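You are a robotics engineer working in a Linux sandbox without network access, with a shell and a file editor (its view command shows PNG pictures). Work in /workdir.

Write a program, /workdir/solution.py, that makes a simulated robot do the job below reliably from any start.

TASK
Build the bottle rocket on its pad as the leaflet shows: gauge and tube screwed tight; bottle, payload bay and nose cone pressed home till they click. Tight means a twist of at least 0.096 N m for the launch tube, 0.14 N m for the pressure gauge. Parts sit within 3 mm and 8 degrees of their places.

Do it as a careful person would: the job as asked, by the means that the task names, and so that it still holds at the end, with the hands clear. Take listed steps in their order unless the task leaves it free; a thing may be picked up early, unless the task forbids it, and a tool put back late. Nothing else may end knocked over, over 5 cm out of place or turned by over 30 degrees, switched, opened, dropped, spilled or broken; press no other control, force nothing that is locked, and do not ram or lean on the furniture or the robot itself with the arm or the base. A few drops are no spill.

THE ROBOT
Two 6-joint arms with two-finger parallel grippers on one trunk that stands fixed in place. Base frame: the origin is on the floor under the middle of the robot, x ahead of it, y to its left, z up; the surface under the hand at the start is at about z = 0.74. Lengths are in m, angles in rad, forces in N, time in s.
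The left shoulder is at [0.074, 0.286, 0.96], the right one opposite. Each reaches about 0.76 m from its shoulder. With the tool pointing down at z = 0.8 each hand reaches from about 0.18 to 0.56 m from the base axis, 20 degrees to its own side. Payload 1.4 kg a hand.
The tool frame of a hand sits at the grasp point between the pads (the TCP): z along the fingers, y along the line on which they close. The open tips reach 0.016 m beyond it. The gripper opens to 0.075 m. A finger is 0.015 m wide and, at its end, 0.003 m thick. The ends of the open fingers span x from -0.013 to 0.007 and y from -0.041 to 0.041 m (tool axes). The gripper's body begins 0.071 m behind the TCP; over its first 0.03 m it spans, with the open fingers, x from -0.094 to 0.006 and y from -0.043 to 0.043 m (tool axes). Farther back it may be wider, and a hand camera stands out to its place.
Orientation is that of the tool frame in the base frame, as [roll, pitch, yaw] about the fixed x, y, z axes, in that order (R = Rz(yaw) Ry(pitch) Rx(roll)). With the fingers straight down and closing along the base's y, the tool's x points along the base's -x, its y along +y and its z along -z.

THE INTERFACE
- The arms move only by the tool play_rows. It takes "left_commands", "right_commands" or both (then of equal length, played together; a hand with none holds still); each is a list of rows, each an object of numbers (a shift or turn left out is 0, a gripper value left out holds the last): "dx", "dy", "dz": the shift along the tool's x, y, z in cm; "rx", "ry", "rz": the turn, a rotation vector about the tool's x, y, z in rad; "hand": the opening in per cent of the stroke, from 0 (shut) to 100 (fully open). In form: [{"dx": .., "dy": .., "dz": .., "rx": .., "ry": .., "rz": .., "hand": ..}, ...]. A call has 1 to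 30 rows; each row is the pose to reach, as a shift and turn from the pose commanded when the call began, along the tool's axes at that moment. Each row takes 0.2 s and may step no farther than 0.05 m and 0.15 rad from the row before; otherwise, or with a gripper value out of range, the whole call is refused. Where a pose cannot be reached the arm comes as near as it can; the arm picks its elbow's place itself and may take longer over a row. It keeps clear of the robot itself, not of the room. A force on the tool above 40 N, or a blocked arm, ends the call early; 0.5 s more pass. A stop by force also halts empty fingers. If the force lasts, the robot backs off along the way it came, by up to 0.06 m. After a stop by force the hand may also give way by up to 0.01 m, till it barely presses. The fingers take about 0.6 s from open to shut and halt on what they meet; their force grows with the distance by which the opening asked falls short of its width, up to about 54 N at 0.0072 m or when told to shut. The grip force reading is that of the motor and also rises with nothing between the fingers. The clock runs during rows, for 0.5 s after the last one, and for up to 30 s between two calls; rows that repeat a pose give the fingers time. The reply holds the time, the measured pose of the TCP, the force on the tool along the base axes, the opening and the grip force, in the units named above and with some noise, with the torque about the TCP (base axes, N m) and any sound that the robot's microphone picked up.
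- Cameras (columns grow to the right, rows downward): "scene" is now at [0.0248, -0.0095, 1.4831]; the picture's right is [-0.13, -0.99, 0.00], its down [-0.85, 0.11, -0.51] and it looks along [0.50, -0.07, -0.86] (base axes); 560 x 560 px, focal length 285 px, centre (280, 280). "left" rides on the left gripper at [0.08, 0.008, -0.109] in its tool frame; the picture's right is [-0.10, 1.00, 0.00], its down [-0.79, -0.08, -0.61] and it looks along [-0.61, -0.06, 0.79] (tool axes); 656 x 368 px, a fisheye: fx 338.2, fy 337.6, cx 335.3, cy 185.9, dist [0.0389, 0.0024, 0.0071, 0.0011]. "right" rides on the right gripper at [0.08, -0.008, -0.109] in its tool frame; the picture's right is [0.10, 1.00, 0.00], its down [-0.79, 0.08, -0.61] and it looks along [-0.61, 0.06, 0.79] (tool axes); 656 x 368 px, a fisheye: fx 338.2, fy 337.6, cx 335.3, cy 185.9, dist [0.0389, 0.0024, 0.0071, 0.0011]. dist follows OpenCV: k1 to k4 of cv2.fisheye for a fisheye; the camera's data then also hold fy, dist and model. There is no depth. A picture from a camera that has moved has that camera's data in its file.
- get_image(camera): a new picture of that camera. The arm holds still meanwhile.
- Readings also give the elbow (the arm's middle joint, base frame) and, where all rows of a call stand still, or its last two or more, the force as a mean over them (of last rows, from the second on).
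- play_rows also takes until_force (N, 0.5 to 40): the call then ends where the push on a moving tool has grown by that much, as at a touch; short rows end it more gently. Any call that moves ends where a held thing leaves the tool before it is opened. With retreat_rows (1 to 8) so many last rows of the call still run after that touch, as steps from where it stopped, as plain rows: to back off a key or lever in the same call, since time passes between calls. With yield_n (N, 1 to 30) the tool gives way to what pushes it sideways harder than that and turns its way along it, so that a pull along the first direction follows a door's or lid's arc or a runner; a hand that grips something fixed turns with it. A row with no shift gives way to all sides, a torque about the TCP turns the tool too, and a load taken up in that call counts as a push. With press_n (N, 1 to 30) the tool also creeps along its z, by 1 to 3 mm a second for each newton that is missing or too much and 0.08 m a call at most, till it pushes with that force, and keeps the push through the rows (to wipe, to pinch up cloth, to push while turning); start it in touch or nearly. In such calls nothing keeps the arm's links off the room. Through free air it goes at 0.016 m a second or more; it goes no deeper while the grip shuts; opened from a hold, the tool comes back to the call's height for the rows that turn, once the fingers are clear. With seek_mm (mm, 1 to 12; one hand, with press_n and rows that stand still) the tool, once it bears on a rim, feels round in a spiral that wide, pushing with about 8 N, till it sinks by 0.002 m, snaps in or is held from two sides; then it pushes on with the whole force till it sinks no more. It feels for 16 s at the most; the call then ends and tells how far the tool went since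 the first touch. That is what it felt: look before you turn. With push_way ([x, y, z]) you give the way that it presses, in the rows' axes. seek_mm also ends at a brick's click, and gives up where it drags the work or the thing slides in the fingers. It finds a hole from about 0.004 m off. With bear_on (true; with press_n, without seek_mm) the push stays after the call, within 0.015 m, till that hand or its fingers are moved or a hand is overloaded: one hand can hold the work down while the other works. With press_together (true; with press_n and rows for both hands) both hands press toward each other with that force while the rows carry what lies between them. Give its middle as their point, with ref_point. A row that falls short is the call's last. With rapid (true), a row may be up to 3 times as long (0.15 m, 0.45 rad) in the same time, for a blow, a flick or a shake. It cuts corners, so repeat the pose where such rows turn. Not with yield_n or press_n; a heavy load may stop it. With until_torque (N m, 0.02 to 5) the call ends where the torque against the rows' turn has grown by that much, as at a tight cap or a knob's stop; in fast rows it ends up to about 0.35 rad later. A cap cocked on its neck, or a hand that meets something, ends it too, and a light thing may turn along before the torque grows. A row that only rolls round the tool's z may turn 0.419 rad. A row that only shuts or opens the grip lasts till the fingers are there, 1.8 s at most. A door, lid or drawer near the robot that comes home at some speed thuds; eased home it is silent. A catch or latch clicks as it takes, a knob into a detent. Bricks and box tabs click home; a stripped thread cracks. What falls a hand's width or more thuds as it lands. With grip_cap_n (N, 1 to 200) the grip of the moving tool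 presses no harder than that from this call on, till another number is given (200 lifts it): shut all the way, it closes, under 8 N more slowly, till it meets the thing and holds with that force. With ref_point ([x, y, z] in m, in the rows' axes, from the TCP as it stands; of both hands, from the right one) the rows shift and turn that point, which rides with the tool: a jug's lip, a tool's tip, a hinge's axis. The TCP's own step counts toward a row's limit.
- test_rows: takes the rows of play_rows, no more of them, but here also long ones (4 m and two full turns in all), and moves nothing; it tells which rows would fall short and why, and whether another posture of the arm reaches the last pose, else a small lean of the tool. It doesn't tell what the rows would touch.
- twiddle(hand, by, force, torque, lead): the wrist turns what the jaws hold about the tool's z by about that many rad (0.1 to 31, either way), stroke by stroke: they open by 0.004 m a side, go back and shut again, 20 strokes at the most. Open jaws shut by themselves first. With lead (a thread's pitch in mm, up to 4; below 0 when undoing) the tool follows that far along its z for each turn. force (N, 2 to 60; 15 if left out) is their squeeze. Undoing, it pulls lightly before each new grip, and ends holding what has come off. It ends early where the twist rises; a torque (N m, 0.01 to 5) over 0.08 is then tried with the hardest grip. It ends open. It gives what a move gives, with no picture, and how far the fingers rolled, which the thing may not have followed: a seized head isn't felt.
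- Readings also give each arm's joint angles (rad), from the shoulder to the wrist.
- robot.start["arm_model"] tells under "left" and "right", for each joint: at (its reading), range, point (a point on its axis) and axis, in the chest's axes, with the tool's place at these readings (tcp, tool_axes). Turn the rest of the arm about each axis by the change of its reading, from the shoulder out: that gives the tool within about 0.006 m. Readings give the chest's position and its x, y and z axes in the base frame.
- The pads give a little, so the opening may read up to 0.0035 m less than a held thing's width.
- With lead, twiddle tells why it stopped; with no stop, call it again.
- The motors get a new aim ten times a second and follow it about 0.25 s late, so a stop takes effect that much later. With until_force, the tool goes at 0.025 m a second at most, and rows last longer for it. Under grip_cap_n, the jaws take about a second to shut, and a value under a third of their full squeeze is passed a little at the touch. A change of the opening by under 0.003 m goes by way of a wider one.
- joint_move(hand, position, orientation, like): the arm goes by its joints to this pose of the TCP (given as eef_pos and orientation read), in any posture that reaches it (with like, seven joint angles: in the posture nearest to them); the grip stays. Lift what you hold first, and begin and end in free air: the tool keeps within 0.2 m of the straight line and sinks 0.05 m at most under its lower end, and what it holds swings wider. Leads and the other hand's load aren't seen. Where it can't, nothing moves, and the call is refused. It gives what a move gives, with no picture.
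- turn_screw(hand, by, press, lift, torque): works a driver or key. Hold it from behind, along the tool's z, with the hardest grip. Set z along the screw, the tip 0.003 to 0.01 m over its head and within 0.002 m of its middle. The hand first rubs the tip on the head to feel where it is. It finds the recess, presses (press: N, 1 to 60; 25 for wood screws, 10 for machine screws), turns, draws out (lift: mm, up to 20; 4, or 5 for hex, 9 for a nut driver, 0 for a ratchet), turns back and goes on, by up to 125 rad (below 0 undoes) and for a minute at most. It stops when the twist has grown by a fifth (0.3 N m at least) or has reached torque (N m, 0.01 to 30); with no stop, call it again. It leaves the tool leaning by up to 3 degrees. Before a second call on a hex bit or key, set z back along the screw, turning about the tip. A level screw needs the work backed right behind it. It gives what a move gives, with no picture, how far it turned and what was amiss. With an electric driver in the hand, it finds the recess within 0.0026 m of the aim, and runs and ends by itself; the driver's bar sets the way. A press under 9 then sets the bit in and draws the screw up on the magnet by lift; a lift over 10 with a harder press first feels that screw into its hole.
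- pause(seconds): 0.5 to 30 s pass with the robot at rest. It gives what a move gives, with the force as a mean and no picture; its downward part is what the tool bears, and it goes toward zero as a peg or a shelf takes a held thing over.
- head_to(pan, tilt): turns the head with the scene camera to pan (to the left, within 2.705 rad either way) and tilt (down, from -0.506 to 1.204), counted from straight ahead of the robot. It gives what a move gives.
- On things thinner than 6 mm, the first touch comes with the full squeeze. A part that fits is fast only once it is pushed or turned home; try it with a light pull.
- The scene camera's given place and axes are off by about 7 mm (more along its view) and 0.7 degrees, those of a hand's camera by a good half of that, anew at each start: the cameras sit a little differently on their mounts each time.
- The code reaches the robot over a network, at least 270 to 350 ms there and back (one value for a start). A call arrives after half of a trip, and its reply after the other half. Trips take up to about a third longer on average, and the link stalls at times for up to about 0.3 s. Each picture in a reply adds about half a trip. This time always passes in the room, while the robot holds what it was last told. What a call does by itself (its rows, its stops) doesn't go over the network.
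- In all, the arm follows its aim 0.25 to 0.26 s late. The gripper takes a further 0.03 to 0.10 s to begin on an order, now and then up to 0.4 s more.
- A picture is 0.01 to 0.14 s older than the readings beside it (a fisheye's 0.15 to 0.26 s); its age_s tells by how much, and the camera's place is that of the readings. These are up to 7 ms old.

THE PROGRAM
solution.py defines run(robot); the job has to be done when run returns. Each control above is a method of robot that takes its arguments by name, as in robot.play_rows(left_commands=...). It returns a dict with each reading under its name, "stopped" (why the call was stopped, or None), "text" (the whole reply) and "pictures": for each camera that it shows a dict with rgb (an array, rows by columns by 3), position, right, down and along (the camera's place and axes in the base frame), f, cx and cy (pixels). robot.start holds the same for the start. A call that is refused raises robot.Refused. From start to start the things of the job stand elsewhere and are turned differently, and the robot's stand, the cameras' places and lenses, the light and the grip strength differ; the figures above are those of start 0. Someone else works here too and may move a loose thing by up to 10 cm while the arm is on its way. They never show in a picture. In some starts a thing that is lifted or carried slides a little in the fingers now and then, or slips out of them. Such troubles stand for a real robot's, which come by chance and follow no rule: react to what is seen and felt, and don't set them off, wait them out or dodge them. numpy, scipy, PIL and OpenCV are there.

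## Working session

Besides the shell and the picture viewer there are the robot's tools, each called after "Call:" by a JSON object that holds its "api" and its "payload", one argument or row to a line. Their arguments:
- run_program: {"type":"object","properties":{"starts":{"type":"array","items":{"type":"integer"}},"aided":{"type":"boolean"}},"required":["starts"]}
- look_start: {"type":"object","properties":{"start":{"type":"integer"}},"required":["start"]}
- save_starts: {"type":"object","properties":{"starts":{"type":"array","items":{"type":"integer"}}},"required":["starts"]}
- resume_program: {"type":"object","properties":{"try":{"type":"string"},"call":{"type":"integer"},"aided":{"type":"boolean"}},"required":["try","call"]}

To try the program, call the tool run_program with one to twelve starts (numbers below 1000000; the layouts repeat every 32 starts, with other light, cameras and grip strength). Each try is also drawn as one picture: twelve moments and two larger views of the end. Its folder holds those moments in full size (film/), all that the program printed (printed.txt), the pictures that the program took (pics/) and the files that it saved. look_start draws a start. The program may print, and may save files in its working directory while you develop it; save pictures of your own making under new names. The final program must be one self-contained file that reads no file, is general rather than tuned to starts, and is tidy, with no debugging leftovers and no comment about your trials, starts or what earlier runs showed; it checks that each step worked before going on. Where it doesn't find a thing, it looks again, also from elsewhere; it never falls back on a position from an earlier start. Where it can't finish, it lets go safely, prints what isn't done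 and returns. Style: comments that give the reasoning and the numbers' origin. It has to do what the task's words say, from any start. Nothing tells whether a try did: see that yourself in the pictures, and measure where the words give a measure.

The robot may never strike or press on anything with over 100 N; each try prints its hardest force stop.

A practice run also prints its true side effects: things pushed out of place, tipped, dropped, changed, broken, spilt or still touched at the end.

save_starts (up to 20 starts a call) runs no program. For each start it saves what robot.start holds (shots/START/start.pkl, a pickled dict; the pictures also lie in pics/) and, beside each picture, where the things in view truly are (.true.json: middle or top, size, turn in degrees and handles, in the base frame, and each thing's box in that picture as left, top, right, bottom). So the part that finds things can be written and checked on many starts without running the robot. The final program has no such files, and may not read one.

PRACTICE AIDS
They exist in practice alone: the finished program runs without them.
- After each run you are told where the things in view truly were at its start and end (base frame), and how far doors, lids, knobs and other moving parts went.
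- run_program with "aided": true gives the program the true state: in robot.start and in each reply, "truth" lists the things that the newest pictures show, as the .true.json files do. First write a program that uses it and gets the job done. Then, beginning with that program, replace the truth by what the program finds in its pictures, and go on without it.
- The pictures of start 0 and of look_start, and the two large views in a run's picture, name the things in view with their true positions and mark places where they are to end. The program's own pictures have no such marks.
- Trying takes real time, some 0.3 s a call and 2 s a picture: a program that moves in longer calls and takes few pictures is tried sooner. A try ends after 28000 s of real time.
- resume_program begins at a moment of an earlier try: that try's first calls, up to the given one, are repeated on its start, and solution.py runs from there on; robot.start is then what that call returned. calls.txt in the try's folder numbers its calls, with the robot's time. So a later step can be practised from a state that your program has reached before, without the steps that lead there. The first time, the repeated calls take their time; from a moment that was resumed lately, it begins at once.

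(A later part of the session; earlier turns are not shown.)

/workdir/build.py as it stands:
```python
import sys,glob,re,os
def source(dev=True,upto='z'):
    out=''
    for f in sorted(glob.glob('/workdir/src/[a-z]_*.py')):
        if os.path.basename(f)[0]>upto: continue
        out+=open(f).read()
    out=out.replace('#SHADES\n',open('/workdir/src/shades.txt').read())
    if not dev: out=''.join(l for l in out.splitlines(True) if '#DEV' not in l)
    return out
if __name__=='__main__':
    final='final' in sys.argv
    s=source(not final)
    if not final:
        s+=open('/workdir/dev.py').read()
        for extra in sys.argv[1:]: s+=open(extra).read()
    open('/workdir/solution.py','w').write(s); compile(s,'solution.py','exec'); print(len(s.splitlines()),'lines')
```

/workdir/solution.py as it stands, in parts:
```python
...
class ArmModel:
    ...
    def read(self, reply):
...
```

```bash
cd /workdir && ls && wc -l src/*.py dev.py && python3 build.py && python3 -c "import ast;ast.parse(open('solution.py').read())" && cat dev.py
```

```text
an1.py
an2.py
an3.py
an4.py
an5.py
an6.py
arm1.py
body.py
build.py
cache.py
cap.pkl
cap.py
colours
conf.py
crops.py
cs.py
cy.py
dev.py
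e1.py
e10.py
e11.py
e12.py
e13.py
e2.py
e3.py
e9.py
es.py
es2.py
es_030_start12.pkl
es_030_start3.pkl
fa.py
fall.py
fg.py
fitted
fl.py
geo.pkl
geo.py
gfit.py
gmm.py
h2.py
hs.pkl
hs.py
hy.py
jd.pkl
jd.py
jd2.py
jq.py
kin0.py
ks.py
ks_all.txt
lg.py
lib0.py
lib1.py
lk.py
mess.py
mont.py
ms.py
mv.py
off.py
old
ov.py
pics
px.pkl
px.py
px2.py
raw.py
reg.py
rp.py
runs
s0.pkl
s4.pkl
sets.pkl
sfm.py
sh.py
sheet.py
shots
solution.py
sq.py
src
start0
sub.py
sv.py
sv2.out
sv2.py
sv3.py
syn.py
t.py
t2.py
t3.py
tab.py
train.py
train2.py
v
why.py
worlds
x_survey.py
   141 src/a_base.py
   164 src/b_shape.py
   127 src/c_parts.py
    71 src/d_arm_model.py
   188 src/e_world.py
   257 src/f_view.py
   386 src/g_sight.py
   152 src/h_space.py
   111 src/i_arm.py
   366 src/j_plan.py
   145 src/k_scout.py
   292 src/l_hands.py
   343 src/m_job.py
    91 dev.py
  2834 total
2861 lines


# ------------------------------- development only -------------------------------
import pickle, time, os, sys, traceback
np.set_printoptions(precision=1, suppress=True, linewidth=220)
NAMES={'launch pad':'pad','neck seal':'seal','release collar':'collar','fin can':'can','rocket fin':'fin','ballast weight':'ballast','rolled parachute':'chute','launch tube':'tube','rocket bottle':'bottle','payload bay':'bay','nose cone':'nose','pressure gauge':'gauge','fin holder':'rack','bottle holder':'stand'}
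def snapshot(w):
    M=w.state.members; d=[]
    for m in M:
        e={k:v for k,v in m.__dict__.items() if k not in('state','parent','shape','robot','fingers','camera','at','seat')}
        if hasattr(m,'parent'): e['parent']=M.index(m.parent) if m.parent else None
        d.append(e)
    return dict(members=d,P=np.float32(w.state.P),colours={M.index(k):v for k,v in w.table_colours.items()},footprint=w.footprint)
def restore(w,s):
    M=w.state.members; w.state.P=np.float64(s['P']); w.table_colours={M[k]:v for k,v in s['colours'].items()}; w.footprint=s['footprint']
    if len(s['members'])<len(M): w.state.P=np.pad(w.state.P,(0,6))
    for m,e in zip(M,s['members']):
        m.__dict__.update(e)
        if isinstance(m,Thing) and 'touched' not in e: m.touched=False
        if isinstance(m,Thing) and 'screwed' not in e: m.screwed=False
        if 'parent' in e: m.parent=None if e['parent'] is None else M[e['parent']]
class Tap:
    def __init__(s,robot,n=0): s.robot=robot; s.start=robot.start; s.Refused=robot.Refused; s.n=n; s.truth=None; s.moves=open('moves.pkl','wb'); s.clock=0
    def __getattr__(s,k):
        def call(**kw):
            if s.n>LIMIT or time.time()-T0>60*MINUTES: raise Enough
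            r=getattr(s.robot,k)(**kw); s.n+=1; s.clock=r.get('clock',s.clock)
            if k=='get_image': s.truth=r.get('truth')
            if r.get('stopped') or r.get('heard') or 'out of reach' in r['text']:
                extra=[l for l in r['text'].split('\n') if not l.startswith(('clock','left_','right_','chest','head','truth','left joints','right joints','stops so far'))]
                note('  >>',' '.join(extra)[:230])
            return r
        return call
TAP=None; RESUME=None; STOP=None
BRIEF=[]; LOG=None; LIMIT=1300; T0=time.time(); MINUTES=45
class Enough(BaseException): pass
def note(*a):
    if LOG is None: return
    s=' '.join(map(str,a)); print(f'[{TAP.n}]',s,file=LOG,flush=True)
    if s.startswith('aligned') and BRIEF: BRIEF[-1]+='+'
    if s.startswith(('===','turn can','askew')): BRIEF.append(f"{TAP.n} {s.replace('=== ','').split(' [')[0]}")
    if s.startswith('TROUBLE'): BRIEF.append(f'{TAP.n} !{s[8:75]}')
_study=World.study
def study(w,picture,camera,focus=(),widely=False):
    if TAP is None: return _study(w,picture,camera,focus,widely)
    pickle.dump(dict(n=TAP.n,world=snapshot(w),pic={k:v for k,v in picture.items() if k!='rgb'},camera=w.state.members.index(camera),focus=[w.state.members.index(t) for t in focus],search=widely,truth=TAP.truth,grip=JOB.grip and JOB.grip.__dict__),LOOKS); LOOKS.flush()
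    t=time.process_time(); had=[x for x in w.things if x.found]; v=_study(w,picture,camera,focus,widely); CPU[0]+=time.process_time()-t
    s=f"look {'scene' if camera is w.head_camera else camera.parent.name[0]}"
    for x in w.things:
        if x in focus or x.found!=(x in had):
            s+=f" | {x.kind}{'' if x.found else ' LOST'} {w.scores.get(x,np.nan):.2f}"
            c=[t for t in TAP.truth or [] if NAMES.get(t['name'])==x.kind]
            if c and x.known():
                p=x.middle()+(x.pose()[:3,0]*.01 if x.kind=='pad' else 0); t=min(c,key=lambda t:norm(p-t['centre'])); e=(p-t['centre'])*1e3
                if x.kind in('pad','rack','stand'): e[2]=0
                s+=f" e{e} t{lean(x.pose())/DEG:.0f}/{t['tilt']}"
    if '|' in s: note(s)
    return v
World.study=study
_play=Arm.play
def play(a,commands,**o):
    r=_play(a,commands,**o)
    if TAP: pickle.dump(dict(n=TAP.n,arm=a.name,rows=len(commands),cmd=commands[-1],read=a.reading,tool=a.tool,q=a.q,lead=a.lead,force=a.force,moment=a.moment,gap=a.gap,opt=o,stopped=a.stopped),TAP.moves); TAP.moves.flush()
    return r
Arm.play=play
def mark(job):
    if TAP: pickle.dump(dict(n=TAP.n,world=snapshot(job.world),grip=job.grip and job.grip.__dict__),MARKS); MARKS.flush(); note('mark')
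def done(job,number,kind): return number-5<4-len(job.free_rails()) if kind=='fin' else job.parts[kind].built
def loadall(fn):
    f=open(fn,'rb'); out=[]
    while True:
        try: out.append(pickle.load(f))
        except EOFError: return out
CPU=[0]
def run(robot):
    global TAP,LOOKS,MARKS,JOB,LOG
    LOG=open('log.txt','w')
    LOOKS=open('looks.pkl','wb'); MARKS=open('marks.pkl','wb'); TAP=Tap(robot,RESUME[1] if RESUME else 0); start=robot.start
    if RESUME:
        import glob
        TAP.start=dict(start,pictures=pickle.load(open('/workdir/shots/0/start.pkl','rb'))['pictures'])
    JOB=job=Job(TAP)
    if RESUME:
        m=[m for f in('looks','marks') for m in loadall(f'/workdir/runs/{RESUME[0]}/{f}.pkl') if m['n']==RESUME[1]][-1]; restore(job.world,m['world']); job.survey=lambda:None; job.grip=m['grip'] and Grip(**m['grip'])
        for t in job.world.things:
            if t.built: t.seat=Seat(t,t.parent,t.local,SET_DOWN)
    try: (STOP or Job.work)(job); job.wind_up()
    except (Trouble,Enough) as e: BRIEF.append('END '+repr(e)); traceback.print_exc(file=LOG)
    except Exception: BRIEF.append(traceback.format_exc()[-500:])
    B=[b for i,b in enumerate(BRIEF) if b.split(' ',1)[-1] not in [x.split(' ',1)[-1] for x in BRIEF[max(0,i-2):i]] or 'fin' in b]
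    LOG.flush(); print('; '.join(B)[-1300:],f'| cpu {time.process_time():.0f} real {(time.time()-T0)/60:.0f} min')
```

Call:
{"api": "run_program", "payload": {
  "starts": [49,46,51,41,43,66,71,74,76,52,53,54],
  "aided": true
}}

```text
start 49: the program ran to its end; ended at 1650 s after 835 calls; force stops 0; side effects: none; picture: runs/034_start49/film.png
truly, at the start (base frame, m): launch pad middle [0.455, -0.037, 0.761], turned 174.0 degrees; neck seal middle [0.717, -0.012, 0.744], turned -165.0 degrees; release collar middle [0.381, 0.212, 0.763], turned -141.0 degrees; fin can middle [0.453, 0.361, 0.771], turned 79.0 degrees; rocket fin middle [0.454, -0.248, 0.778], turned -80.0 degrees; rocket fin middle [0.495, -0.241, 0.778], turned -80.0 degrees; rocket fin middle [0.537, -0.234, 0.778], turned -80.0 degrees; rocket fin middle [0.578, -0.227, 0.778], turned -80.0 degrees; ballast weight middle [0.581, -0.44, 0.749], turned -59.0 degrees; rolled parachute middle [0.58, -0.348, 0.757], turned -106.0 degrees; launch tube middle [0.648, 0.246, 0.793], turned -109.0 degrees; rocket bottle middle [0.731, 0.089, 0.809], turned 93.0 degrees; payload bay middle [0.671, -0.092, 0.756], turned 94.0 degrees; nose cone middle [0.409, -0.418, 0.786], turned -54.0 degrees; pressure gauge middle [0.504, 0.174, 0.754], turned -33.0 degrees; fin holder middle [0.515, -0.235, 0.747], turned -80.0 degrees
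truly, at the end (base frame, m): launch pad middle [0.455, -0.037, 0.761], turned 173.0 degrees; neck seal middle [0.655, 0.016, 0.757], turned -116.0 degrees; release collar middle [0.381, 0.212, 0.763], turned -141.0 degrees; rocket fin middle [0.454, -0.248, 0.778], turned -80.0 degrees; rocket fin middle [0.495, -0.241, 0.778], turned -80.0 degrees; rocket fin middle [0.537, -0.234, 0.778], turned -80.0 degrees; rocket fin middle [0.578, -0.227, 0.778], turned -80.0 degrees; ballast weight middle [0.581, -0.44, 0.749], turned -59.0 degrees; rolled parachute middle [0.58, -0.348, 0.757], turned -106.0 degrees; launch tube middle [0.493, -0.041, 0.814], turned -98.0 degrees; rocket bottle middle [0.806, 0.115, 0.766], turned 109.0 degrees; payload bay middle [0.671, -0.092, 0.756], turned 94.0 degrees; nose cone middle [0.409, -0.418, 0.786], turned -54.0 degrees; pressure gauge middle [0.387, 0.007, 0.776], turned -20.0 degrees; fin holder middle [0.515, -0.235, 0.747], turned -80.0 degrees; leaflet middle [0.889, -0.226, 0.873], turned -94.0 degrees
29 gauge++; 75 screw gauge; 160 tube++++++++++++; 320 !the tube does not go in; 324 tube+; 342 screw tube; 432 seal; 432 rake seal; 449 seek seal; 507 !the seal is not to be seen; 507 seal; 507 seek seal; 543 !the seal is not to be seen; 543 seal; 543 seek seal; 579 !the seal is not to be seen; 579 seal; 579 seek seal; 615 !the seal is not to be seen; 615 seal; 615 seek seal; 651 !the seal is not to be seen; 651 seal; 651 seek seal; 687 !the seal is not to be seen; 687 seal; 687 seek seal; 723 !the seal is not to be seen; 723 seal; 723 seek seal; 761 !the seal is not where it was; 761 seal; 761 seek seal; 798 !the seal is not where it was; 798 seal; 798 seek seal; 835 !the seal is not where it was; END Trouble('the seal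 is not where it was') | cpu 121 real 31 min

start 46: the program ran to its end; ended at 755 s after 357 calls; force stops 0; side effects: none; picture: runs/034_start46/film.png
truly, at the start (base frame, m): launch pad middle [0.516, -0.093, 0.761], turned -84.0 degrees; neck seal middle [0.679, -0.14, 0.744], turned -179.0 degrees; release collar middle [0.372, -0.143, 0.763], turned 160.0 degrees; fin can middle [0.389, 0.215, 0.771], turned -66.0 degrees; rocket fin middle [0.462, -0.323, 0.778], turned -96.0 degrees; rocket fin middle [0.504, -0.327, 0.778], turned -96.0 degrees; rocket fin middle [0.546, -0.332, 0.778], turned -96.0 degrees; rocket fin middle [0.587, -0.336, 0.778], turned -96.0 degrees; ballast weight middle [0.405, -0.514, 0.749], turned 160.0 degrees; rolled parachute middle [0.355, -0.291, 0.757], turned -68.0 degrees; launch tube middle [0.741, 0.075, 0.793], turned -100.0 degrees; rocket bottle middle [0.55, 0.16, 0.809], turned -160.0 degrees; payload bay middle [0.683, -0.342, 0.756], turned 1.0 degrees; nose cone middle [0.537, -0.466, 0.786], turned -37.0 degrees; pressure gauge middle [0.38, 0.055, 0.754], turned -174.0 degrees; fin holder middle [0.525, -0.327, 0.747], turned -96.0 degrees
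truly, at the end (base frame, m): launch pad middle [0.515, -0.093, 0.761], turned -85.0 degrees; neck seal middle [0.679, -0.14, 0.744], turned -179.0 degrees; release collar middle [0.372, -0.143, 0.763], turned 160.0 degrees; fin can middle [0.389, 0.215, 0.771], turned -66.0 degrees; rocket fin middle [0.462, -0.323, 0.778], turned -96.0 degrees; rocket fin middle [0.504, -0.327, 0.778], turned -96.0 degrees; rocket fin middle [0.546, -0.332, 0.778], turned -96.0 degrees; rocket fin middle [0.587, -0.336, 0.778], turned -96.0 degrees; ballast weight middle [0.405, -0.514, 0.749], turned 160.0 degrees; rolled parachute middle [0.355, -0.291, 0.757], turned -68.0 degrees; launch tube middle [0.746, 0.095, 0.793], turned -98.0 degrees; rocket bottle middle [0.502, 0.222, 0.766], turned -143.0 degrees; payload bay middle [0.683, -0.342, 0.756], turned 1.0 degrees; nose cone middle [0.537, -0.466, 0.786], turned -37.0 degrees; pressure gauge middle [0.487, -0.168, 0.776], turned -159.0 degrees; fin holder middle [0.525, -0.327, 0.747], turned -96.0 degrees
29 gauge+; 58 screw gauge; 133 tube; 145 !the tube is not where it was; 145 seek tube; 154 !the tube is not where it was; 154 tube; 154 seek tube; 169 !the tube is not where it was; 169 tube; 169 seek tube; 197 !the tube is not where it was; 197 tube; 197 seek tube; 227 !the tube is not where it was; 227 tube; 227 seek tube; 253 !the tube is not to be seen; 253 tube; 253 seek tube; 279 !the tube is not to be seen; 279 tube; 279 seek tube; 305 !the tube is not to be seen; 305 tube; 305 seek tube; 331 !the tube is not to be seen; 331 tube; 331 seek tube; 357 !the tube is not to be seen; END Trouble('the tube is not to be seen') | cpu 49 real 16 min

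start 51: the program ran to its end; ended at 1318 s after 853 calls; force stops 0; side effects: none; picture: runs/034_start51/film.png
truly, at the start (base frame, m): launch pad middle [0.371, 0.032, 0.761], turned -91.0 degrees; neck seal middle [0.27, 0.413, 0.744], turned 105.0 degrees; release collar middle [0.273, 0.224, 0.763], turned 59.0 degrees; fin can middle [0.366, 0.336, 0.771], turned -158.0 degrees; rocket fin middle [0.269, -0.205, 0.778], turned -76.0 degrees; rocket fin middle [0.31, -0.196, 0.778], turned -76.0 degrees; rocket fin middle [0.351, -0.186, 0.778], turned -76.0 degrees; rocket fin middle [0.391, -0.176, 0.778], turned -76.0 degrees; ballast weight middle [0.28, -0.294, 0.749], turned -103.0 degrees; rolled parachute middle [0.262, -0.005, 0.757], turned -150.0 degrees; launch tube middle [0.579, 0.195, 0.793], turned -66.0 degrees; rocket bottle middle [0.478, 0.406, 0.766], turned 42.0 degrees; payload bay middle [0.546, -0.046, 0.756], turned -40.0 degrees; nose cone middle [0.415, -0.314, 0.786], turned -137.0 degrees; pressure gauge middle [0.256, 0.075, 0.754], turned -39.0 degrees; fin holder middle [0.33, -0.188, 0.747], turned -76.0 degrees
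truly, at the end (base frame, m): launch pad middle [0.371, 0.032, 0.761], turned -91.0 degrees; release collar middle [0.373, 0.07, 0.785], turned 34.0 degrees; fin can middle [0.372, 0.07, 0.831], turned 0.0 degrees; rocket fin middle [0.372, 0.128, 0.844], turned 90.0 degrees; rocket fin middle [0.43, 0.07, 0.844], turned 0.0 degrees; rocket fin middle [0.314, 0.069, 0.844], turned -180.0 degrees; rocket fin middle [0.373, 0.012, 0.844], turned -90.0 degrees; launch tube middle [0.372, 0.069, 0.814], turned -51.0 degrees; rocket bottle middle [0.372, 0.07, 0.86], turned -177.0 degrees; payload bay middle [0.372, 0.07, 0.924], turned -21.0 degrees; nose cone middle [0.372, 0.07, 0.979], turned -54.0 degrees; pressure gauge middle [0.335, -0.04, 0.776], turned -20.0 degrees
29 gauge+; 56 screw gauge; 131 tube+; 163 screw tube; 228 seal+; 268 collar+; 308 can+; 344 fin+; 389 fin+; 434 fin; 434 turn can -96 False+++; 532 fin; 532 turn can -91 False++; 612 askew 0.9; 612 bottle+; 659 askew 1.0; 659 bay+; 700 ballast++; 751 chute+; 784 nose+++; 851 askew 0.9 | cpu 105 real 33 min

start 41: the program ran to its end; ended at 1936 s after 1301 calls; force stops 0; side effects: br fin1 is still touched; picture: runs/034_start41/film.png
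truly, at the start (base frame, m): launch pad middle [0.563, 0.011, 0.761], turned 11.0 degrees; neck seal middle [0.383, 0.073, 0.744], turned -26.0 degrees; release collar middle [0.518, 0.206, 0.763], turned 52.0 degrees; fin can middle [0.41, 0.257, 0.771], turned -174.0 degrees; rocket fin middle [0.379, -0.229, 0.778], turned -101.0 degrees; rocket fin middle [0.42, -0.237, 0.778], turned -101.0 degrees; rocket fin middle [0.462, -0.246, 0.778], turned -101.0 degrees; rocket fin middle [0.503, -0.254, 0.778], turned -101.0 degrees; ballast weight middle [0.572, -0.404, 0.749], turned -3.0 degrees; rolled parachute middle [0.573, -0.271, 0.757], turned -68.0 degrees; launch tube middle [0.656, 0.234, 0.793], turned -112.0 degrees; rocket bottle middle [0.509, 0.347, 0.809], turned -3.0 degrees; payload bay middle [0.485, -0.386, 0.756], turned 160.0 degrees; nose cone middle [0.581, -0.19, 0.786], turned 89.0 degrees; pressure gauge middle [0.42, 0.15, 0.754], turned -94.0 degrees; fin holder middle [0.441, -0.239, 0.747], turned -101.0 degrees
truly, at the end (base frame, m): launch pad middle [0.562, 0.011, 0.761], turned 11.0 degrees; release collar middle [0.526, 0.003, 0.785], turned 41.0 degrees; fin can middle [0.527, 0.003, 0.831], turned -81.0 degrees; rocket fin middle [0.532, -0.054, 0.844], turned -88.0 degrees; rocket fin middle [0.469, -0.006, 0.884], turned -172.0 degrees; rocket fin middle [0.459, -0.246, 0.778], turned -102.0 degrees; rocket fin middle [0.5, -0.254, 0.778], turned -102.0 degrees; ballast weight middle [0.572, -0.404, 0.749], turned -3.0 degrees; rolled parachute middle [0.573, -0.271, 0.757], turned -68.0 degrees; launch tube middle [0.526, 0.004, 0.814], turned -79.0 degrees; rocket bottle middle [0.509, 0.347, 0.809], turned -3.0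 degrees; payload bay middle [0.485, -0.386, 0.756], turned 160.0 degrees; nose cone middle [0.694, 0.137, 0.786], turned 125.0 degrees; pressure gauge middle [0.64, -0.01, 0.776], turned -143.0 degrees; bottle holder middle [0.674, 0.281, 0.751], turned -112.0 degrees; fin holder middle [0.439, -0.239, 0.747], turned -102.0 degrees
29 gauge+++++; 113 screw gauge; 303 tube++++++++++++; 463 !the tube does not go in; 622 aside tube+; 636 tube++; 677 screw tube; 756 seal+; 781 !the seal is no longer between the fingers; 781 seal; 781 comb; 790 seek seal+; 828 !the seal is no longer between the fingers; 828 seal; 828 comb; 837 seek seal; 855 aside nose+; 904 !the seal is no longer between the fingers; 904 seal; 904 comb; 913 seek seal; 961 !the seal is no longer between the fingers; 961 seal; 961 comb; 969 seek seal+; 1031 collar+; 1075 can+; 1116 fin+; 1166 fin; 1166 turn can 85 False++++++; END Enough() | cpu 132 real 43 min

start 43: the program ran to its end; ended at 1686 s after 1142 calls; force stops 0; side effects: br fin0 is still touched; picture: runs/034_start43/film.png
truly, at the start (base frame, m): launch pad middle [0.473, 0.004, 0.761], turned -34.0 degrees; neck seal middle [0.399, 0.216, 0.744], turned -139.0 degrees; release collar middle [0.57, 0.407, 0.763], turned -49.0 degrees; fin can middle [0.412, 0.414, 0.771], turned 104.0 degrees; rocket fin middle [0.488, -0.195, 0.778], turned -114.0 degrees; rocket fin middle [0.526, -0.212, 0.778], turned -114.0 degrees; rocket fin middle [0.564, -0.229, 0.778], turned -114.0 degrees; rocket fin middle [0.603, -0.246, 0.778], turned -114.0 degrees; ballast weight middle [0.707, -0.101, 0.749], turned 168.0 degrees; rolled parachute middle [0.39, -0.297, 0.757], turned -173.0 degrees; launch tube middle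 [0.648, 0.184, 0.793], turned -90.0 degrees; rocket bottle middle [0.509, 0.197, 0.809], turned -156.0 degrees; payload bay middle [0.698, -0.005, 0.756], turned 104.0 degrees; nose cone middle [0.698, -0.401, 0.786], turned 25.0 degrees; pressure gauge middle [0.556, 0.321, 0.754], turned -107.0 degrees; fin holder middle [0.546, -0.218, 0.747], turned -114.0 degrees
truly, at the end (base frame, m): launch pad middle [0.472, 0.004, 0.761], turned -34.0 degrees; release collar middle [0.442, 0.025, 0.785], turned -95.0 degrees; fin can middle [0.443, 0.025, 0.831], turned 10.0 degrees; rocket fin middle [0.384, 0.02, 0.903], turned -178.0 degrees; rocket fin middle [0.523, -0.211, 0.778], turned -114.0 degrees; rocket fin middle [0.561, -0.228, 0.778], turned -114.0 degrees; rocket fin middle [0.6, -0.245, 0.778], turned -114.0 degrees; ballast weight middle [0.707, -0.101, 0.749], turned 168.0 degrees; rolled parachute middle [0.39, -0.297, 0.757], turned -173.0 degrees; launch tube middle [0.441, 0.025, 0.814], turned -44.0 degrees; rocket bottle middle [0.509, 0.197, 0.809], turned -156.0 degrees; payload bay middle [0.698, -0.005, 0.756], turned 104.0 degrees; nose cone middle [0.698, -0.401, 0.786], turned 25.0 degrees; pressure gauge middle [0.513, -0.066, 0.776], turned -110.0 degrees; bottle holder middle [0.647, 0.234, 0.751], turned -90.0 degrees; fin holder middle [0.543, -0.217, 0.747], turned -114.0 degrees
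29 gauge++; 74 screw gauge; 164 tube++; 214 screw tube; 275 seal; 295 !the seal is no longer between the fingers; 295 seek seal+; 353 !the seal does not sit in its place; 353 seal; 353 comb; 362 seek seal+; 433 collar+; 476 can+; 512 fin++++++++++++; 760 !the fin does not go in; 764 fin++++++++++++; 999 !the fin does not go in; 1003 aside fin++; 1039 fin+++++; END Enough() | cpu 136 real 45 min

start 66: the program ran to its end; ended at 1512 s after 1005 calls; force stops 0; side effects: none; picture: runs/034_start66/film.png
truly, at the start (base frame, m): launch pad middle [0.405, 0.109, 0.761], turned -86.0 degrees; neck seal middle [0.453, 0.283, 0.744], turned -124.0 degrees; release collar middle [0.585, 0.324, 0.763], turned 147.0 degrees; fin can middle [0.264, 0.22, 0.771], turned -78.0 degrees; rocket fin middle [0.282, -0.104, 0.778], turned -88.0 degrees; rocket fin middle [0.324, -0.102, 0.778], turned -88.0 degrees; rocket fin middle [0.366, -0.101, 0.778], turned -88.0 degrees; rocket fin middle [0.408, -0.099, 0.778], turned -88.0 degrees; ballast weight middle [0.493, -0.09, 0.749], turned 115.0 degrees; rolled parachute middle [0.512, -0.229, 0.757], turned -77.0 degrees; launch tube middle [0.418, 0.372, 0.793], turned -95.0 degrees; rocket bottle middle [0.325, 0.468, 0.809], turned -31.0 degrees; payload bay middle [0.269, 0.057, 0.756], turned -164.0 degrees; nose cone middle [0.579, 0.016, 0.786], turned -24.0 degrees; pressure gauge middle [0.546, 0.117, 0.754], turned 59.0 degrees; bottle holder middle [0.422, 0.421, 0.751], turned -95.0 degrees
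truly, at the end (base frame, m): launch pad middle [0.404, 0.109, 0.761], turned -86.0 degrees; release collar middle [0.402, 0.146, 0.785], turned 120.0 degrees; fin can middle [0.402, 0.146, 0.831], turned -85.0 degrees; rocket fin middle [0.407, 0.089, 0.844], turned -85.0 degrees; rocket fin middle [0.46, 0.152, 0.844], turned 5.0 degrees; rocket fin middle [0.397, 0.204, 0.844], turned 95.0 degrees; rocket fin middle [0.345, 0.142, 0.844], turned -175.0 degrees; launch tube middle [0.402, 0.147, 0.814], turned -95.0 degrees; rocket bottle middle [0.402, 0.146, 0.86], turned -75.0 degrees; payload bay middle [0.402, 0.146, 0.924], turned -126.0 degrees; nose cone middle [0.402, 0.146, 0.979], turned -45.0 degrees; pressure gauge middle [0.375, 0.034, 0.776], turned 79.0 degrees; bottle holder middle [0.422, 0.421, 0.751], turned -95.0 degrees
29 gauge+; 63 screw gauge; 153 tube+; 183 screw tube; 245 seal+; 280 collar+; 320 can+; 358 fin+; 406 fin++++++++; 599 fin++; 664 !the left arm was stopped: out of reach; 668 fin++; 723 fin; 723 turn can 55 False+; 791 askew 0.2; 791 bottle+; 840 askew 0.3; 840 bay; 843 !the bay has moved; 843 bay+; 883 ballast+; 922 chute+; 958 nose+; 1003 askew 0.5 | cpu 100 real 35 min

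start 71: the program ran to its end; ended at 1944 s after 1268 calls; force stops 0; side effects: br fin0 is still touched; picture: runs/034_start71/film.png
truly, at the start (base frame, m): launch pad middle [0.45, 0.037, 0.761], turned -90.0 degrees; neck seal middle [0.693, 0.126, 0.744], turned -123.0 degrees; release collar middle [0.449, 0.248, 0.763], turned 94.0 degrees; fin can middle [0.318, 0.314, 0.771], turned -30.0 degrees; rocket fin middle [0.35, -0.186, 0.778], turned -73.0 degrees; rocket fin middle [0.39, -0.174, 0.778], turned -73.0 degrees; rocket fin middle [0.43, -0.161, 0.778], turned -73.0 degrees; rocket fin middle [0.47, -0.149, 0.778], turned -73.0 degrees; ballast weight middle [0.316, -0.054, 0.749], turned 156.0 degrees; rolled parachute middle [0.585, 0.068, 0.757], turned 61.0 degrees; launch tube middle [0.595, 0.202, 0.793], turned -89.0 degrees; rocket bottle middle [0.556, 0.476, 0.809], turned 88.0 degrees; payload bay middle [0.488, -0.287, 0.756], turned 72.0 degrees; nose cone middle [0.331, -0.349, 0.786], turned -164.0 degrees; pressure gauge middle [0.324, 0.18, 0.754], turned 63.0 degrees; fin holder middle [0.409, -0.165, 0.747], turned -73.0 degrees
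truly, at the end (base frame, m): launch pad middle [0.45, 0.038, 0.761], turned -90.0 degrees; release collar middle [0.45, 0.075, 0.785], turned 68.0 degrees; fin can middle [0.451, 0.074, 0.831], turned 10.0 degrees; rocket fin middle [0.39, 0.068, 0.907], turned -169.0 degrees; rocket fin middle [0.388, -0.174, 0.778], turned -73.0 degrees; rocket fin middle [0.428, -0.162, 0.778], turned -73.0 degrees; rocket fin middle [0.468, -0.15, 0.778], turned -73.0 degrees; ballast weight middle [0.316, -0.054, 0.749], turned 156.0 degrees; rolled parachute middle [0.585, 0.068, 0.757], turned 61.0 degrees; launch tube middle [0.45, 0.075, 0.814], turned -70.0 degrees; rocket bottle middle [0.556, 0.476, 0.809], turned 88.0 degrees; payload bay middle [0.488, -0.287, 0.756], turned 72.0 degrees; nose cone middle [0.331, -0.349, 0.786], turned -164.0 degrees; pressure gauge middle [0.414, -0.035, 0.776], turned 114.0 degrees; bottle holder middle [0.593, 0.252, 0.751], turned -89.0 degrees; fin holder middle [0.407, -0.166, 0.747], turned -73.0 degrees
29 gauge+; 57 screw gauge; 74 !the gauge is not where it was; 74 gauge; 74 seek gauge; 81 screw gauge; 88 !the gauge is not where it was; 88 gauge; 88 seek gauge; 99 screw gauge; 179 tube+; 209 screw tube; 268 seal+; 312 !the seal does not sit in its place; 312 seal; 312 comb; 320 seek seal; 350 !the seal is not to be seen; 350 seal; 350 comb; 358 seek seal; 388 !the seal is not to be seen; 388 seal; 388 comb; 396 seek seal; 426 !the seal is not to be seen; 426 seal; 426 comb; 436 seek seal; 466 !the seal is not to be seen; 466 seal; 466 comb; 476 seek seal; 506 !the seal is not to be seen; 506 seal; 506 comb; 516 seek seal; 546 !the seal is not to be seen; 546 seal; 546 comb; 556 seek seal; 586 !the seal is not to be seen; 586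 seal; 586 comb; 594 seek seal; 618 collar+; 661 can+; 702 fin++++++++++++; 887 !the fin does not go in; 891 fin++++++++++++; 1044 !the fin does not go in; 1048 aside fin+++++++; 1147 fin++++++++; END Enough() | cpu 181 real 45 min

start 74: the program ran to its end; ended at 1481 s after 908 calls; force stops 0; side effects: br bay is still touched; picture: runs/034_start74/film.png
truly, at the start (base frame, m): launch pad middle [0.321, 0.035, 0.761], turned 177.0 degrees; neck seal middle [0.327, 0.207, 0.744], turned -159.0 degrees; release collar middle [0.543, 0.138, 0.763], turned -1.0 degrees; fin can middle [0.288, 0.317, 0.771], turned 149.0 degrees; rocket fin middle [0.306, -0.181, 0.778], turned -69.0 degrees; rocket fin middle [0.345, -0.166, 0.778], turned -69.0 degrees; rocket fin middle [0.385, -0.152, 0.778], turned -69.0 degrees; rocket fin middle [0.424, -0.137, 0.778], turned -69.0 degrees; ballast weight middle [0.317, -0.385, 0.749], turned 111.0 degrees; rolled parachute middle [0.322, -0.293, 0.757], turned 165.0 degrees; launch tube middle [0.498, 0.306, 0.793], turned -95.0 degrees; rocket bottle middle [0.424, 0.175, 0.809], turned 134.0 degrees; payload bay middle [0.535, 0.025, 0.756], turned -171.0 degrees; nose cone middle [0.535, -0.118, 0.786], turned 145.0 degrees; pressure gauge middle [0.41, 0.288, 0.754], turned 101.0 degrees; fin holder middle [0.364, -0.157, 0.747], turned -69.0 degrees
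truly, at the end (base frame, m): launch pad middle [0.322, 0.036, 0.761], turned 178.0 degrees; release collar middle [0.36, 0.034, 0.785], turned 0.0 degrees; fin can middle [0.36, 0.034, 0.831], turned 90.0 degrees; rocket fin middle [0.418, 0.034, 0.844], turned 0.0 degrees; rocket fin middle [0.357, -0.023, 0.844], turned -96.0 degrees; rocket fin middle [0.36, 0.092, 0.844], turned 90.0 degrees; rocket fin middle [0.302, 0.031, 0.844], turned -173.0 degrees; ballast weight middle [0.317, -0.385, 0.749], turned 111.0 degrees; rolled parachute middle [0.322, -0.293, 0.757], turned 165.0 degrees; launch tube middle [0.359, 0.035, 0.814], turned -92.0 degrees; rocket bottle middle [0.36, 0.034, 0.86], turned 11.0 degrees; payload bay middle [0.359, 0.031, 0.953], turned -176.0 degrees; nose cone middle [0.535, -0.118, 0.786], turned 145.0 degrees; pressure gauge middle [0.251, 0.074, 0.776], turned 32.0 degrees; fin holder middle [0.361, -0.158, 0.747], turned -70.0 degrees; bottle holder middle [0.502, 0.356, 0.751], turned -96.0 degrees
29 gauge+; 58 screw gauge; 146 tube+; 175 screw tube; 235 seal+; 273 collar+; 314 can+; 351 fin+; 399 fin+++; 481 fin; 481 turn can -82 False+; 550 fin; 550 turn can -90 False+; 612 askew 0.5; 612 bottle+++; 687 !the tube is not where it was; 691 bottle+; 703 aside bottle+; 717 bottle+++; 798 askew 44.6; 798 turn can -45 False; 816 !the can is not well between the fingers; 817 askew 40.5; 817 turn can -40 False; 828 !the can is not well between the fingers; 829 askew 42.0; 829 turn can -42 False; 843 !the can is not well between the fingers; 844 askew 38.0; 844 turn can -38 False; 856 !the can is not well between the fingers; 857 askew 27.9; 857 turn can -28 False; 879 askew 3.5; 879 bay+; END Enough() | cpu 118 real 45 min

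start 76: the program ran to its end; ended at 1491 s after 1013 calls; force stops 0; side effects: none; picture: runs/034_start76/film.png
truly, at the start (base frame, m): launch pad middle [0.35, 0.087, 0.761], turned -90.0 degrees; neck seal middle [0.228, 0.058, 0.744], turned -54.0 degrees; release collar middle [0.275, 0.282, 0.763], turned 8.0 degrees; fin can middle [0.452, 0.478, 0.771], turned 1.0 degrees; rocket fin middle [0.252, -0.102, 0.778], turned -90.0 degrees; rocket fin middle [0.294, -0.102, 0.778], turned -90.0 degrees; rocket fin middle [0.336, -0.102, 0.778], turned -90.0 degrees; rocket fin middle [0.378, -0.102, 0.778], turned -90.0 degrees; ballast weight middle [0.468, -0.146, 0.749], turned -136.0 degrees; rolled parachute middle [0.28, -0.203, 0.757], turned -144.0 degrees; launch tube middle [0.431, 0.27, 0.793], turned -96.0 degrees; rocket bottle middle [0.485, 0.129, 0.809], turned -59.0 degrees; payload bay middle [0.35, -0.333, 0.756], turned 101.0 degrees; nose cone middle [0.479, 0.003, 0.786], turned -63.0 degrees; pressure gauge middle [0.528, 0.326, 0.754], turned 101.0 degrees; fin holder middle [0.315, -0.1, 0.747], turned -90.0 degrees
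truly, at the end (base frame, m): launch pad middle [0.35, 0.087, 0.761], turned -90.0 degrees; release collar middle [0.35, 0.125, 0.785], turned -1.0 degrees; fin can middle [0.35, 0.126, 0.831], turned -1.0 degrees; rocket fin middle [0.349, 0.068, 0.844], turned -91.0 degrees; rocket fin middle [0.408, 0.125, 0.844], turned -1.0 degrees; rocket fin middle [0.351, 0.184, 0.844], turned 89.0 degrees; rocket fin middle [0.292, 0.127, 0.844], turned 179.0 degrees; launch tube middle [0.35, 0.125, 0.814], turned -80.0 degrees; rocket bottle middle [0.35, 0.126, 0.86], turned -72.0 degrees; payload bay middle [0.35, 0.126, 0.924], turned 108.0 degrees; nose cone middle [0.35, 0.126, 0.979], turned -91.0 degrees; pressure gauge middle [0.315, 0.015, 0.776], turned 91.0 degrees; bottle holder middle [0.436, 0.32, 0.751], turned -97.0 degrees
29 gauge+; 60 screw gauge; 141 tube+; 170 screw tube; 223 seal+; 262 collar+; 308 can+; 349 fin+++; 430 fin+++; 514 fin+; 561 fin; 561 turn can 78 False++++; 687 askew -0.6; 687 bottle+++++++; 829 askew -0.5; 829 bay+; 871 ballast+++; 931 chute+; 968 nose+; 1011 askew -0.4 | cpu 117 real 37 min

start 52: the program ran to its end; ended at 606 s after 306 calls; force stops 0; side effects: none; picture: runs/034_start52/film.png
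truly, at the start (base frame, m): launch pad middle [0.505, -0.065, 0.761], turned -93.0 degrees; neck seal middle [0.664, 0.3, 0.744], turned -107.0 degrees; release collar middle [0.373, 0.084, 0.763], turned 5.0 degrees; fin can middle [0.409, 0.263, 0.771], turned -1.0 degrees; rocket fin middle [0.411, -0.259, 0.778], turned -88.0 degrees; rocket fin middle [0.453, -0.258, 0.778], turned -88.0 degrees; rocket fin middle [0.495, -0.257, 0.778], turned -88.0 degrees; rocket fin middle [0.537, -0.256, 0.778], turned -88.0 degrees; ballast weight middle [0.495, -0.351, 0.749], turned -16.0 degrees; rolled parachute middle [0.414, -0.449, 0.757], turned 32.0 degrees; launch tube middle [0.53, 0.206, 0.793], turned -87.0 degrees; rocket bottle middle [0.676, 0.034, 0.809], turned -92.0 degrees; payload bay middle [0.653, -0.046, 0.756], turned 166.0 degrees; nose cone middle [0.638, -0.423, 0.786], turned -149.0 degrees; pressure gauge middle [0.349, -0.018, 0.754], turned 2.0 degrees; fin holder middle [0.474, -0.255, 0.747], turned -88.0 degrees
truly, at the end (base frame, m): launch pad middle [0.504, -0.064, 0.761], turned -94.0 degrees; neck seal middle [0.507, -0.027, 0.786], turned -116.0 degrees; release collar middle [0.373, 0.084, 0.763], turned 5.0 degrees; fin can middle [0.409, 0.263, 0.771], turned -1.0 degrees; rocket fin middle [0.411, -0.259, 0.778], turned -88.0 degrees; rocket fin middle [0.453, -0.258, 0.778], turned -88.0 degrees; rocket fin middle [0.495, -0.257, 0.778], turned -88.0 degrees; rocket fin middle [0.537, -0.256, 0.778], turned -88.0 degrees; rolled parachute middle [0.414, -0.449, 0.757], turned 32.0 degrees; launch tube middle [0.507, -0.027, 0.814], turned -83.0 degrees; rocket bottle middle [0.676, 0.034, 0.809], turned -92.0 degrees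; payload bay middle [0.653, -0.046, 0.756], turned 166.0 degrees; nose cone middle [0.638, -0.423, 0.786], turned -149.0 degrees; pressure gauge middle [0.465, -0.135, 0.776], turned 18.0 degrees; fin holder middle [0.474, -0.255, 0.747], turned -88.0 degrees
29 gauge+; 58 screw gauge; 150 tube+; 183 screw tube; 243 seal+; 287 !the seal does not sit in its place; 287 seal; 287 comb; 295 seek seal; 306 !no way to bring the seal to its place; 306 seal; END Trouble('no way to bring the seal to its place') | cpu 46 real 14 min

start 53: the program ran to its end; ended at 1595 s after 1038 calls; force stops 0; side effects: none; picture: runs/034_start53/film.png
truly, at the start (base frame, m): launch pad middle [0.404, 0.006, 0.761], turned -178.0 degrees; neck seal middle [0.29, 0.365, 0.744], turned -162.0 degrees; release collar middle [0.3, 0.185, 0.763], turned 68.0 degrees; fin can middle [0.381, 0.357, 0.771], turned 63.0 degrees; rocket fin middle [0.247, -0.167, 0.778], turned -85.0 degrees; rocket fin middle [0.289, -0.163, 0.778], turned -85.0 degrees; rocket fin middle [0.331, -0.16, 0.778], turned -85.0 degrees; rocket fin middle [0.373, -0.156, 0.778], turned -85.0 degrees; ballast weight middle [0.279, -0.305, 0.749], turned 21.0 degrees; rolled parachute middle [0.464, -0.239, 0.757], turned 86.0 degrees; launch tube middle [0.578, 0.279, 0.793], turned -64.0 degrees; rocket bottle middle [0.47, 0.143, 0.809], turned -5.0 degrees; payload bay middle [0.471, -0.396, 0.756], turned -169.0 degrees; nose cone middle [0.488, -0.136, 0.786], turned 13.0 degrees; pressure gauge middle [0.447, 0.217, 0.754], turned -170.0 degrees; fin holder middle [0.31, -0.159, 0.747], turned -85.0 degrees
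truly, at the end (base frame, m): launch pad middle [0.404, 0.006, 0.761], turned -178.0 degrees; release collar middle [0.442, 0.006, 0.785], turned 56.0 degrees; fin can middle [0.442, 0.007, 0.831], turned -179.0 degrees; rocket fin middle [0.5, 0.009, 0.844], turned 1.0 degrees; rocket fin middle [0.441, 0.065, 0.844], turned 91.0 degrees; rocket fin middle [0.443, -0.051, 0.844], turned -89.0 degrees; rocket fin middle [0.384, 0.006, 0.844], turned -179.0 degrees; launch tube middle [0.442, 0.007, 0.814], turned -38.0 degrees; rocket bottle middle [0.442, 0.007, 0.86], turned -19.0 degrees; payload bay middle [0.442, 0.007, 0.924], turned -123.0 degrees; nose cone middle [0.442, 0.007, 0.979], turned 23.0 degrees; pressure gauge middle [0.33, 0.038, 0.776], turned 136.0 degrees
29 gauge+; 59 screw gauge; 140 tube+; 170 screw tube; 231 seal; 249 !the seal is no longer between the fingers; 249 seek seal++; 296 !the seal is no longer between the fingers; 296 seal; 296 comb; 304 seek seal; 332 collar+; 379 can+; 420 fin+++; 506 fin+++++; 622 fin; 622 turn can 86 False; 641 turn can 16 False+; 709 fin; 709 turn can 91 False; 728 turn can 11 False+++; 833 askew -0.8; 833 bottle+; 881 askew -0.9; 881 bay+; 922 ballast+; 955 chute+; 993 nose+; 1036 askew -0.6 | cpu 119 real 37 min

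start 54: the program ran to its end; ended at 1972 s after 1242 calls; force stops 0; side effects: br weight is still touched; picture: runs/034_start54/film.png
truly, at the start (base frame, m): launch pad middle [0.487, 0.051, 0.761], turned -89.0 degrees; neck seal middle [0.201, 0.229, 0.744], turned 156.0 degrees; release collar middle [0.239, 0.399, 0.763], turned 82.0 degrees; fin can middle [0.319, 0.033, 0.771], turned -55.0 degrees; rocket fin middle [0.205, -0.141, 0.778], turned -85.0 degrees; rocket fin middle [0.247, -0.137, 0.778], turned -85.0 degrees; rocket fin middle [0.288, -0.133, 0.778], turned -85.0 degrees; rocket fin middle [0.33, -0.13, 0.778], turned -85.0 degrees; ballast weight middle [0.207, 0.113, 0.749], turned 94.0 degrees; rolled parachute middle [0.271, -0.266, 0.757], turned -147.0 degrees; launch tube middle [0.386, 0.336, 0.793], turned -102.0 degrees; rocket bottle middle [0.31, 0.157, 0.809], turned -164.0 degrees; payload bay middle [0.291, -0.383, 0.756], turned -67.0 degrees; nose cone middle [0.406, -0.28, 0.786], turned 45.0 degrees; pressure gauge middle [0.219, 0.3, 0.754], turned 25.0 degrees; fin holder middle [0.267, -0.133, 0.747], turned -85.0 degrees
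truly, at the end (base frame, m): launch pad middle [0.487, 0.052, 0.761], turned -89.0 degrees; release collar middle [0.487, 0.089, 0.785], turned 133.0 degrees; fin can middle [0.487, 0.089, 0.831], turned -179.0 degrees; rocket fin middle [0.486, 0.147, 0.844], turned 91.0 degrees; rocket fin middle [0.545, 0.09, 0.844], turned 1.0 degrees; rocket fin middle [0.429, 0.089, 0.844], turned -179.0 degrees; rocket fin middle [0.488, 0.031, 0.844], turned -89.0 degrees; ballast weight middle [0.483, 0.09, 0.954], turned -8.0 degrees; rolled parachute middle [0.271, -0.266, 0.757], turned -147.0 degrees; launch tube middle [0.487, 0.089, 0.814], turned -99.0 degrees; rocket bottle middle [0.487, 0.089, 0.86], turned 151.0 degrees; payload bay middle [0.487, 0.089, 0.924], turned -81.0 degrees; nose cone middle [0.392, -0.355, 0.786], turned 45.0 degrees; pressure gauge middle [0.453, -0.021, 0.776], turned 65.0 degrees; bottle holder middle [0.396, 0.385, 0.751], turned -102.0 degrees; leaflet middle [0.719, -0.159, 0.873], turned -87.0 degrees
29 gauge++++++++++++; 192 !the gauge does not go in; 196 gauge+; 213 screw gauge; 294 tube+; 322 screw tube; 379 seal; 397 !the seal is no longer between the fingers; 397 seek seal+; 439 !the left arm was stopped: stopped in row 4 (left hand): the held th; 445 seal; 445 comb; 453 seek seal; 483 !the seal is not to be seen; 483 seal; 483 comb; 491 seek seal; 521 !the seal is not to be seen; 521 seal; 521 comb; 529 seek seal; 574 !the seal is no longer between the fingers; 574 seal; 574 comb; 581 seek seal+++; 684 !the seal does not sit in its place; 684 seal; 684 comb; 692 seek seal; 716 collar+; 756 can+; 798 fin+++; 893 fin++; 967 fin; 967 turn can -54 False+; 1036 fin; 1036 turn can -91 False+; 1100 askew -28.5; 1100 turn can 28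 False; 1120 askew -0.0; 1120 bottle+; 1169 askew 0.0; 1169 bay+; 1211 ballast+; END Enough() | cpu 143 real 45 min
```

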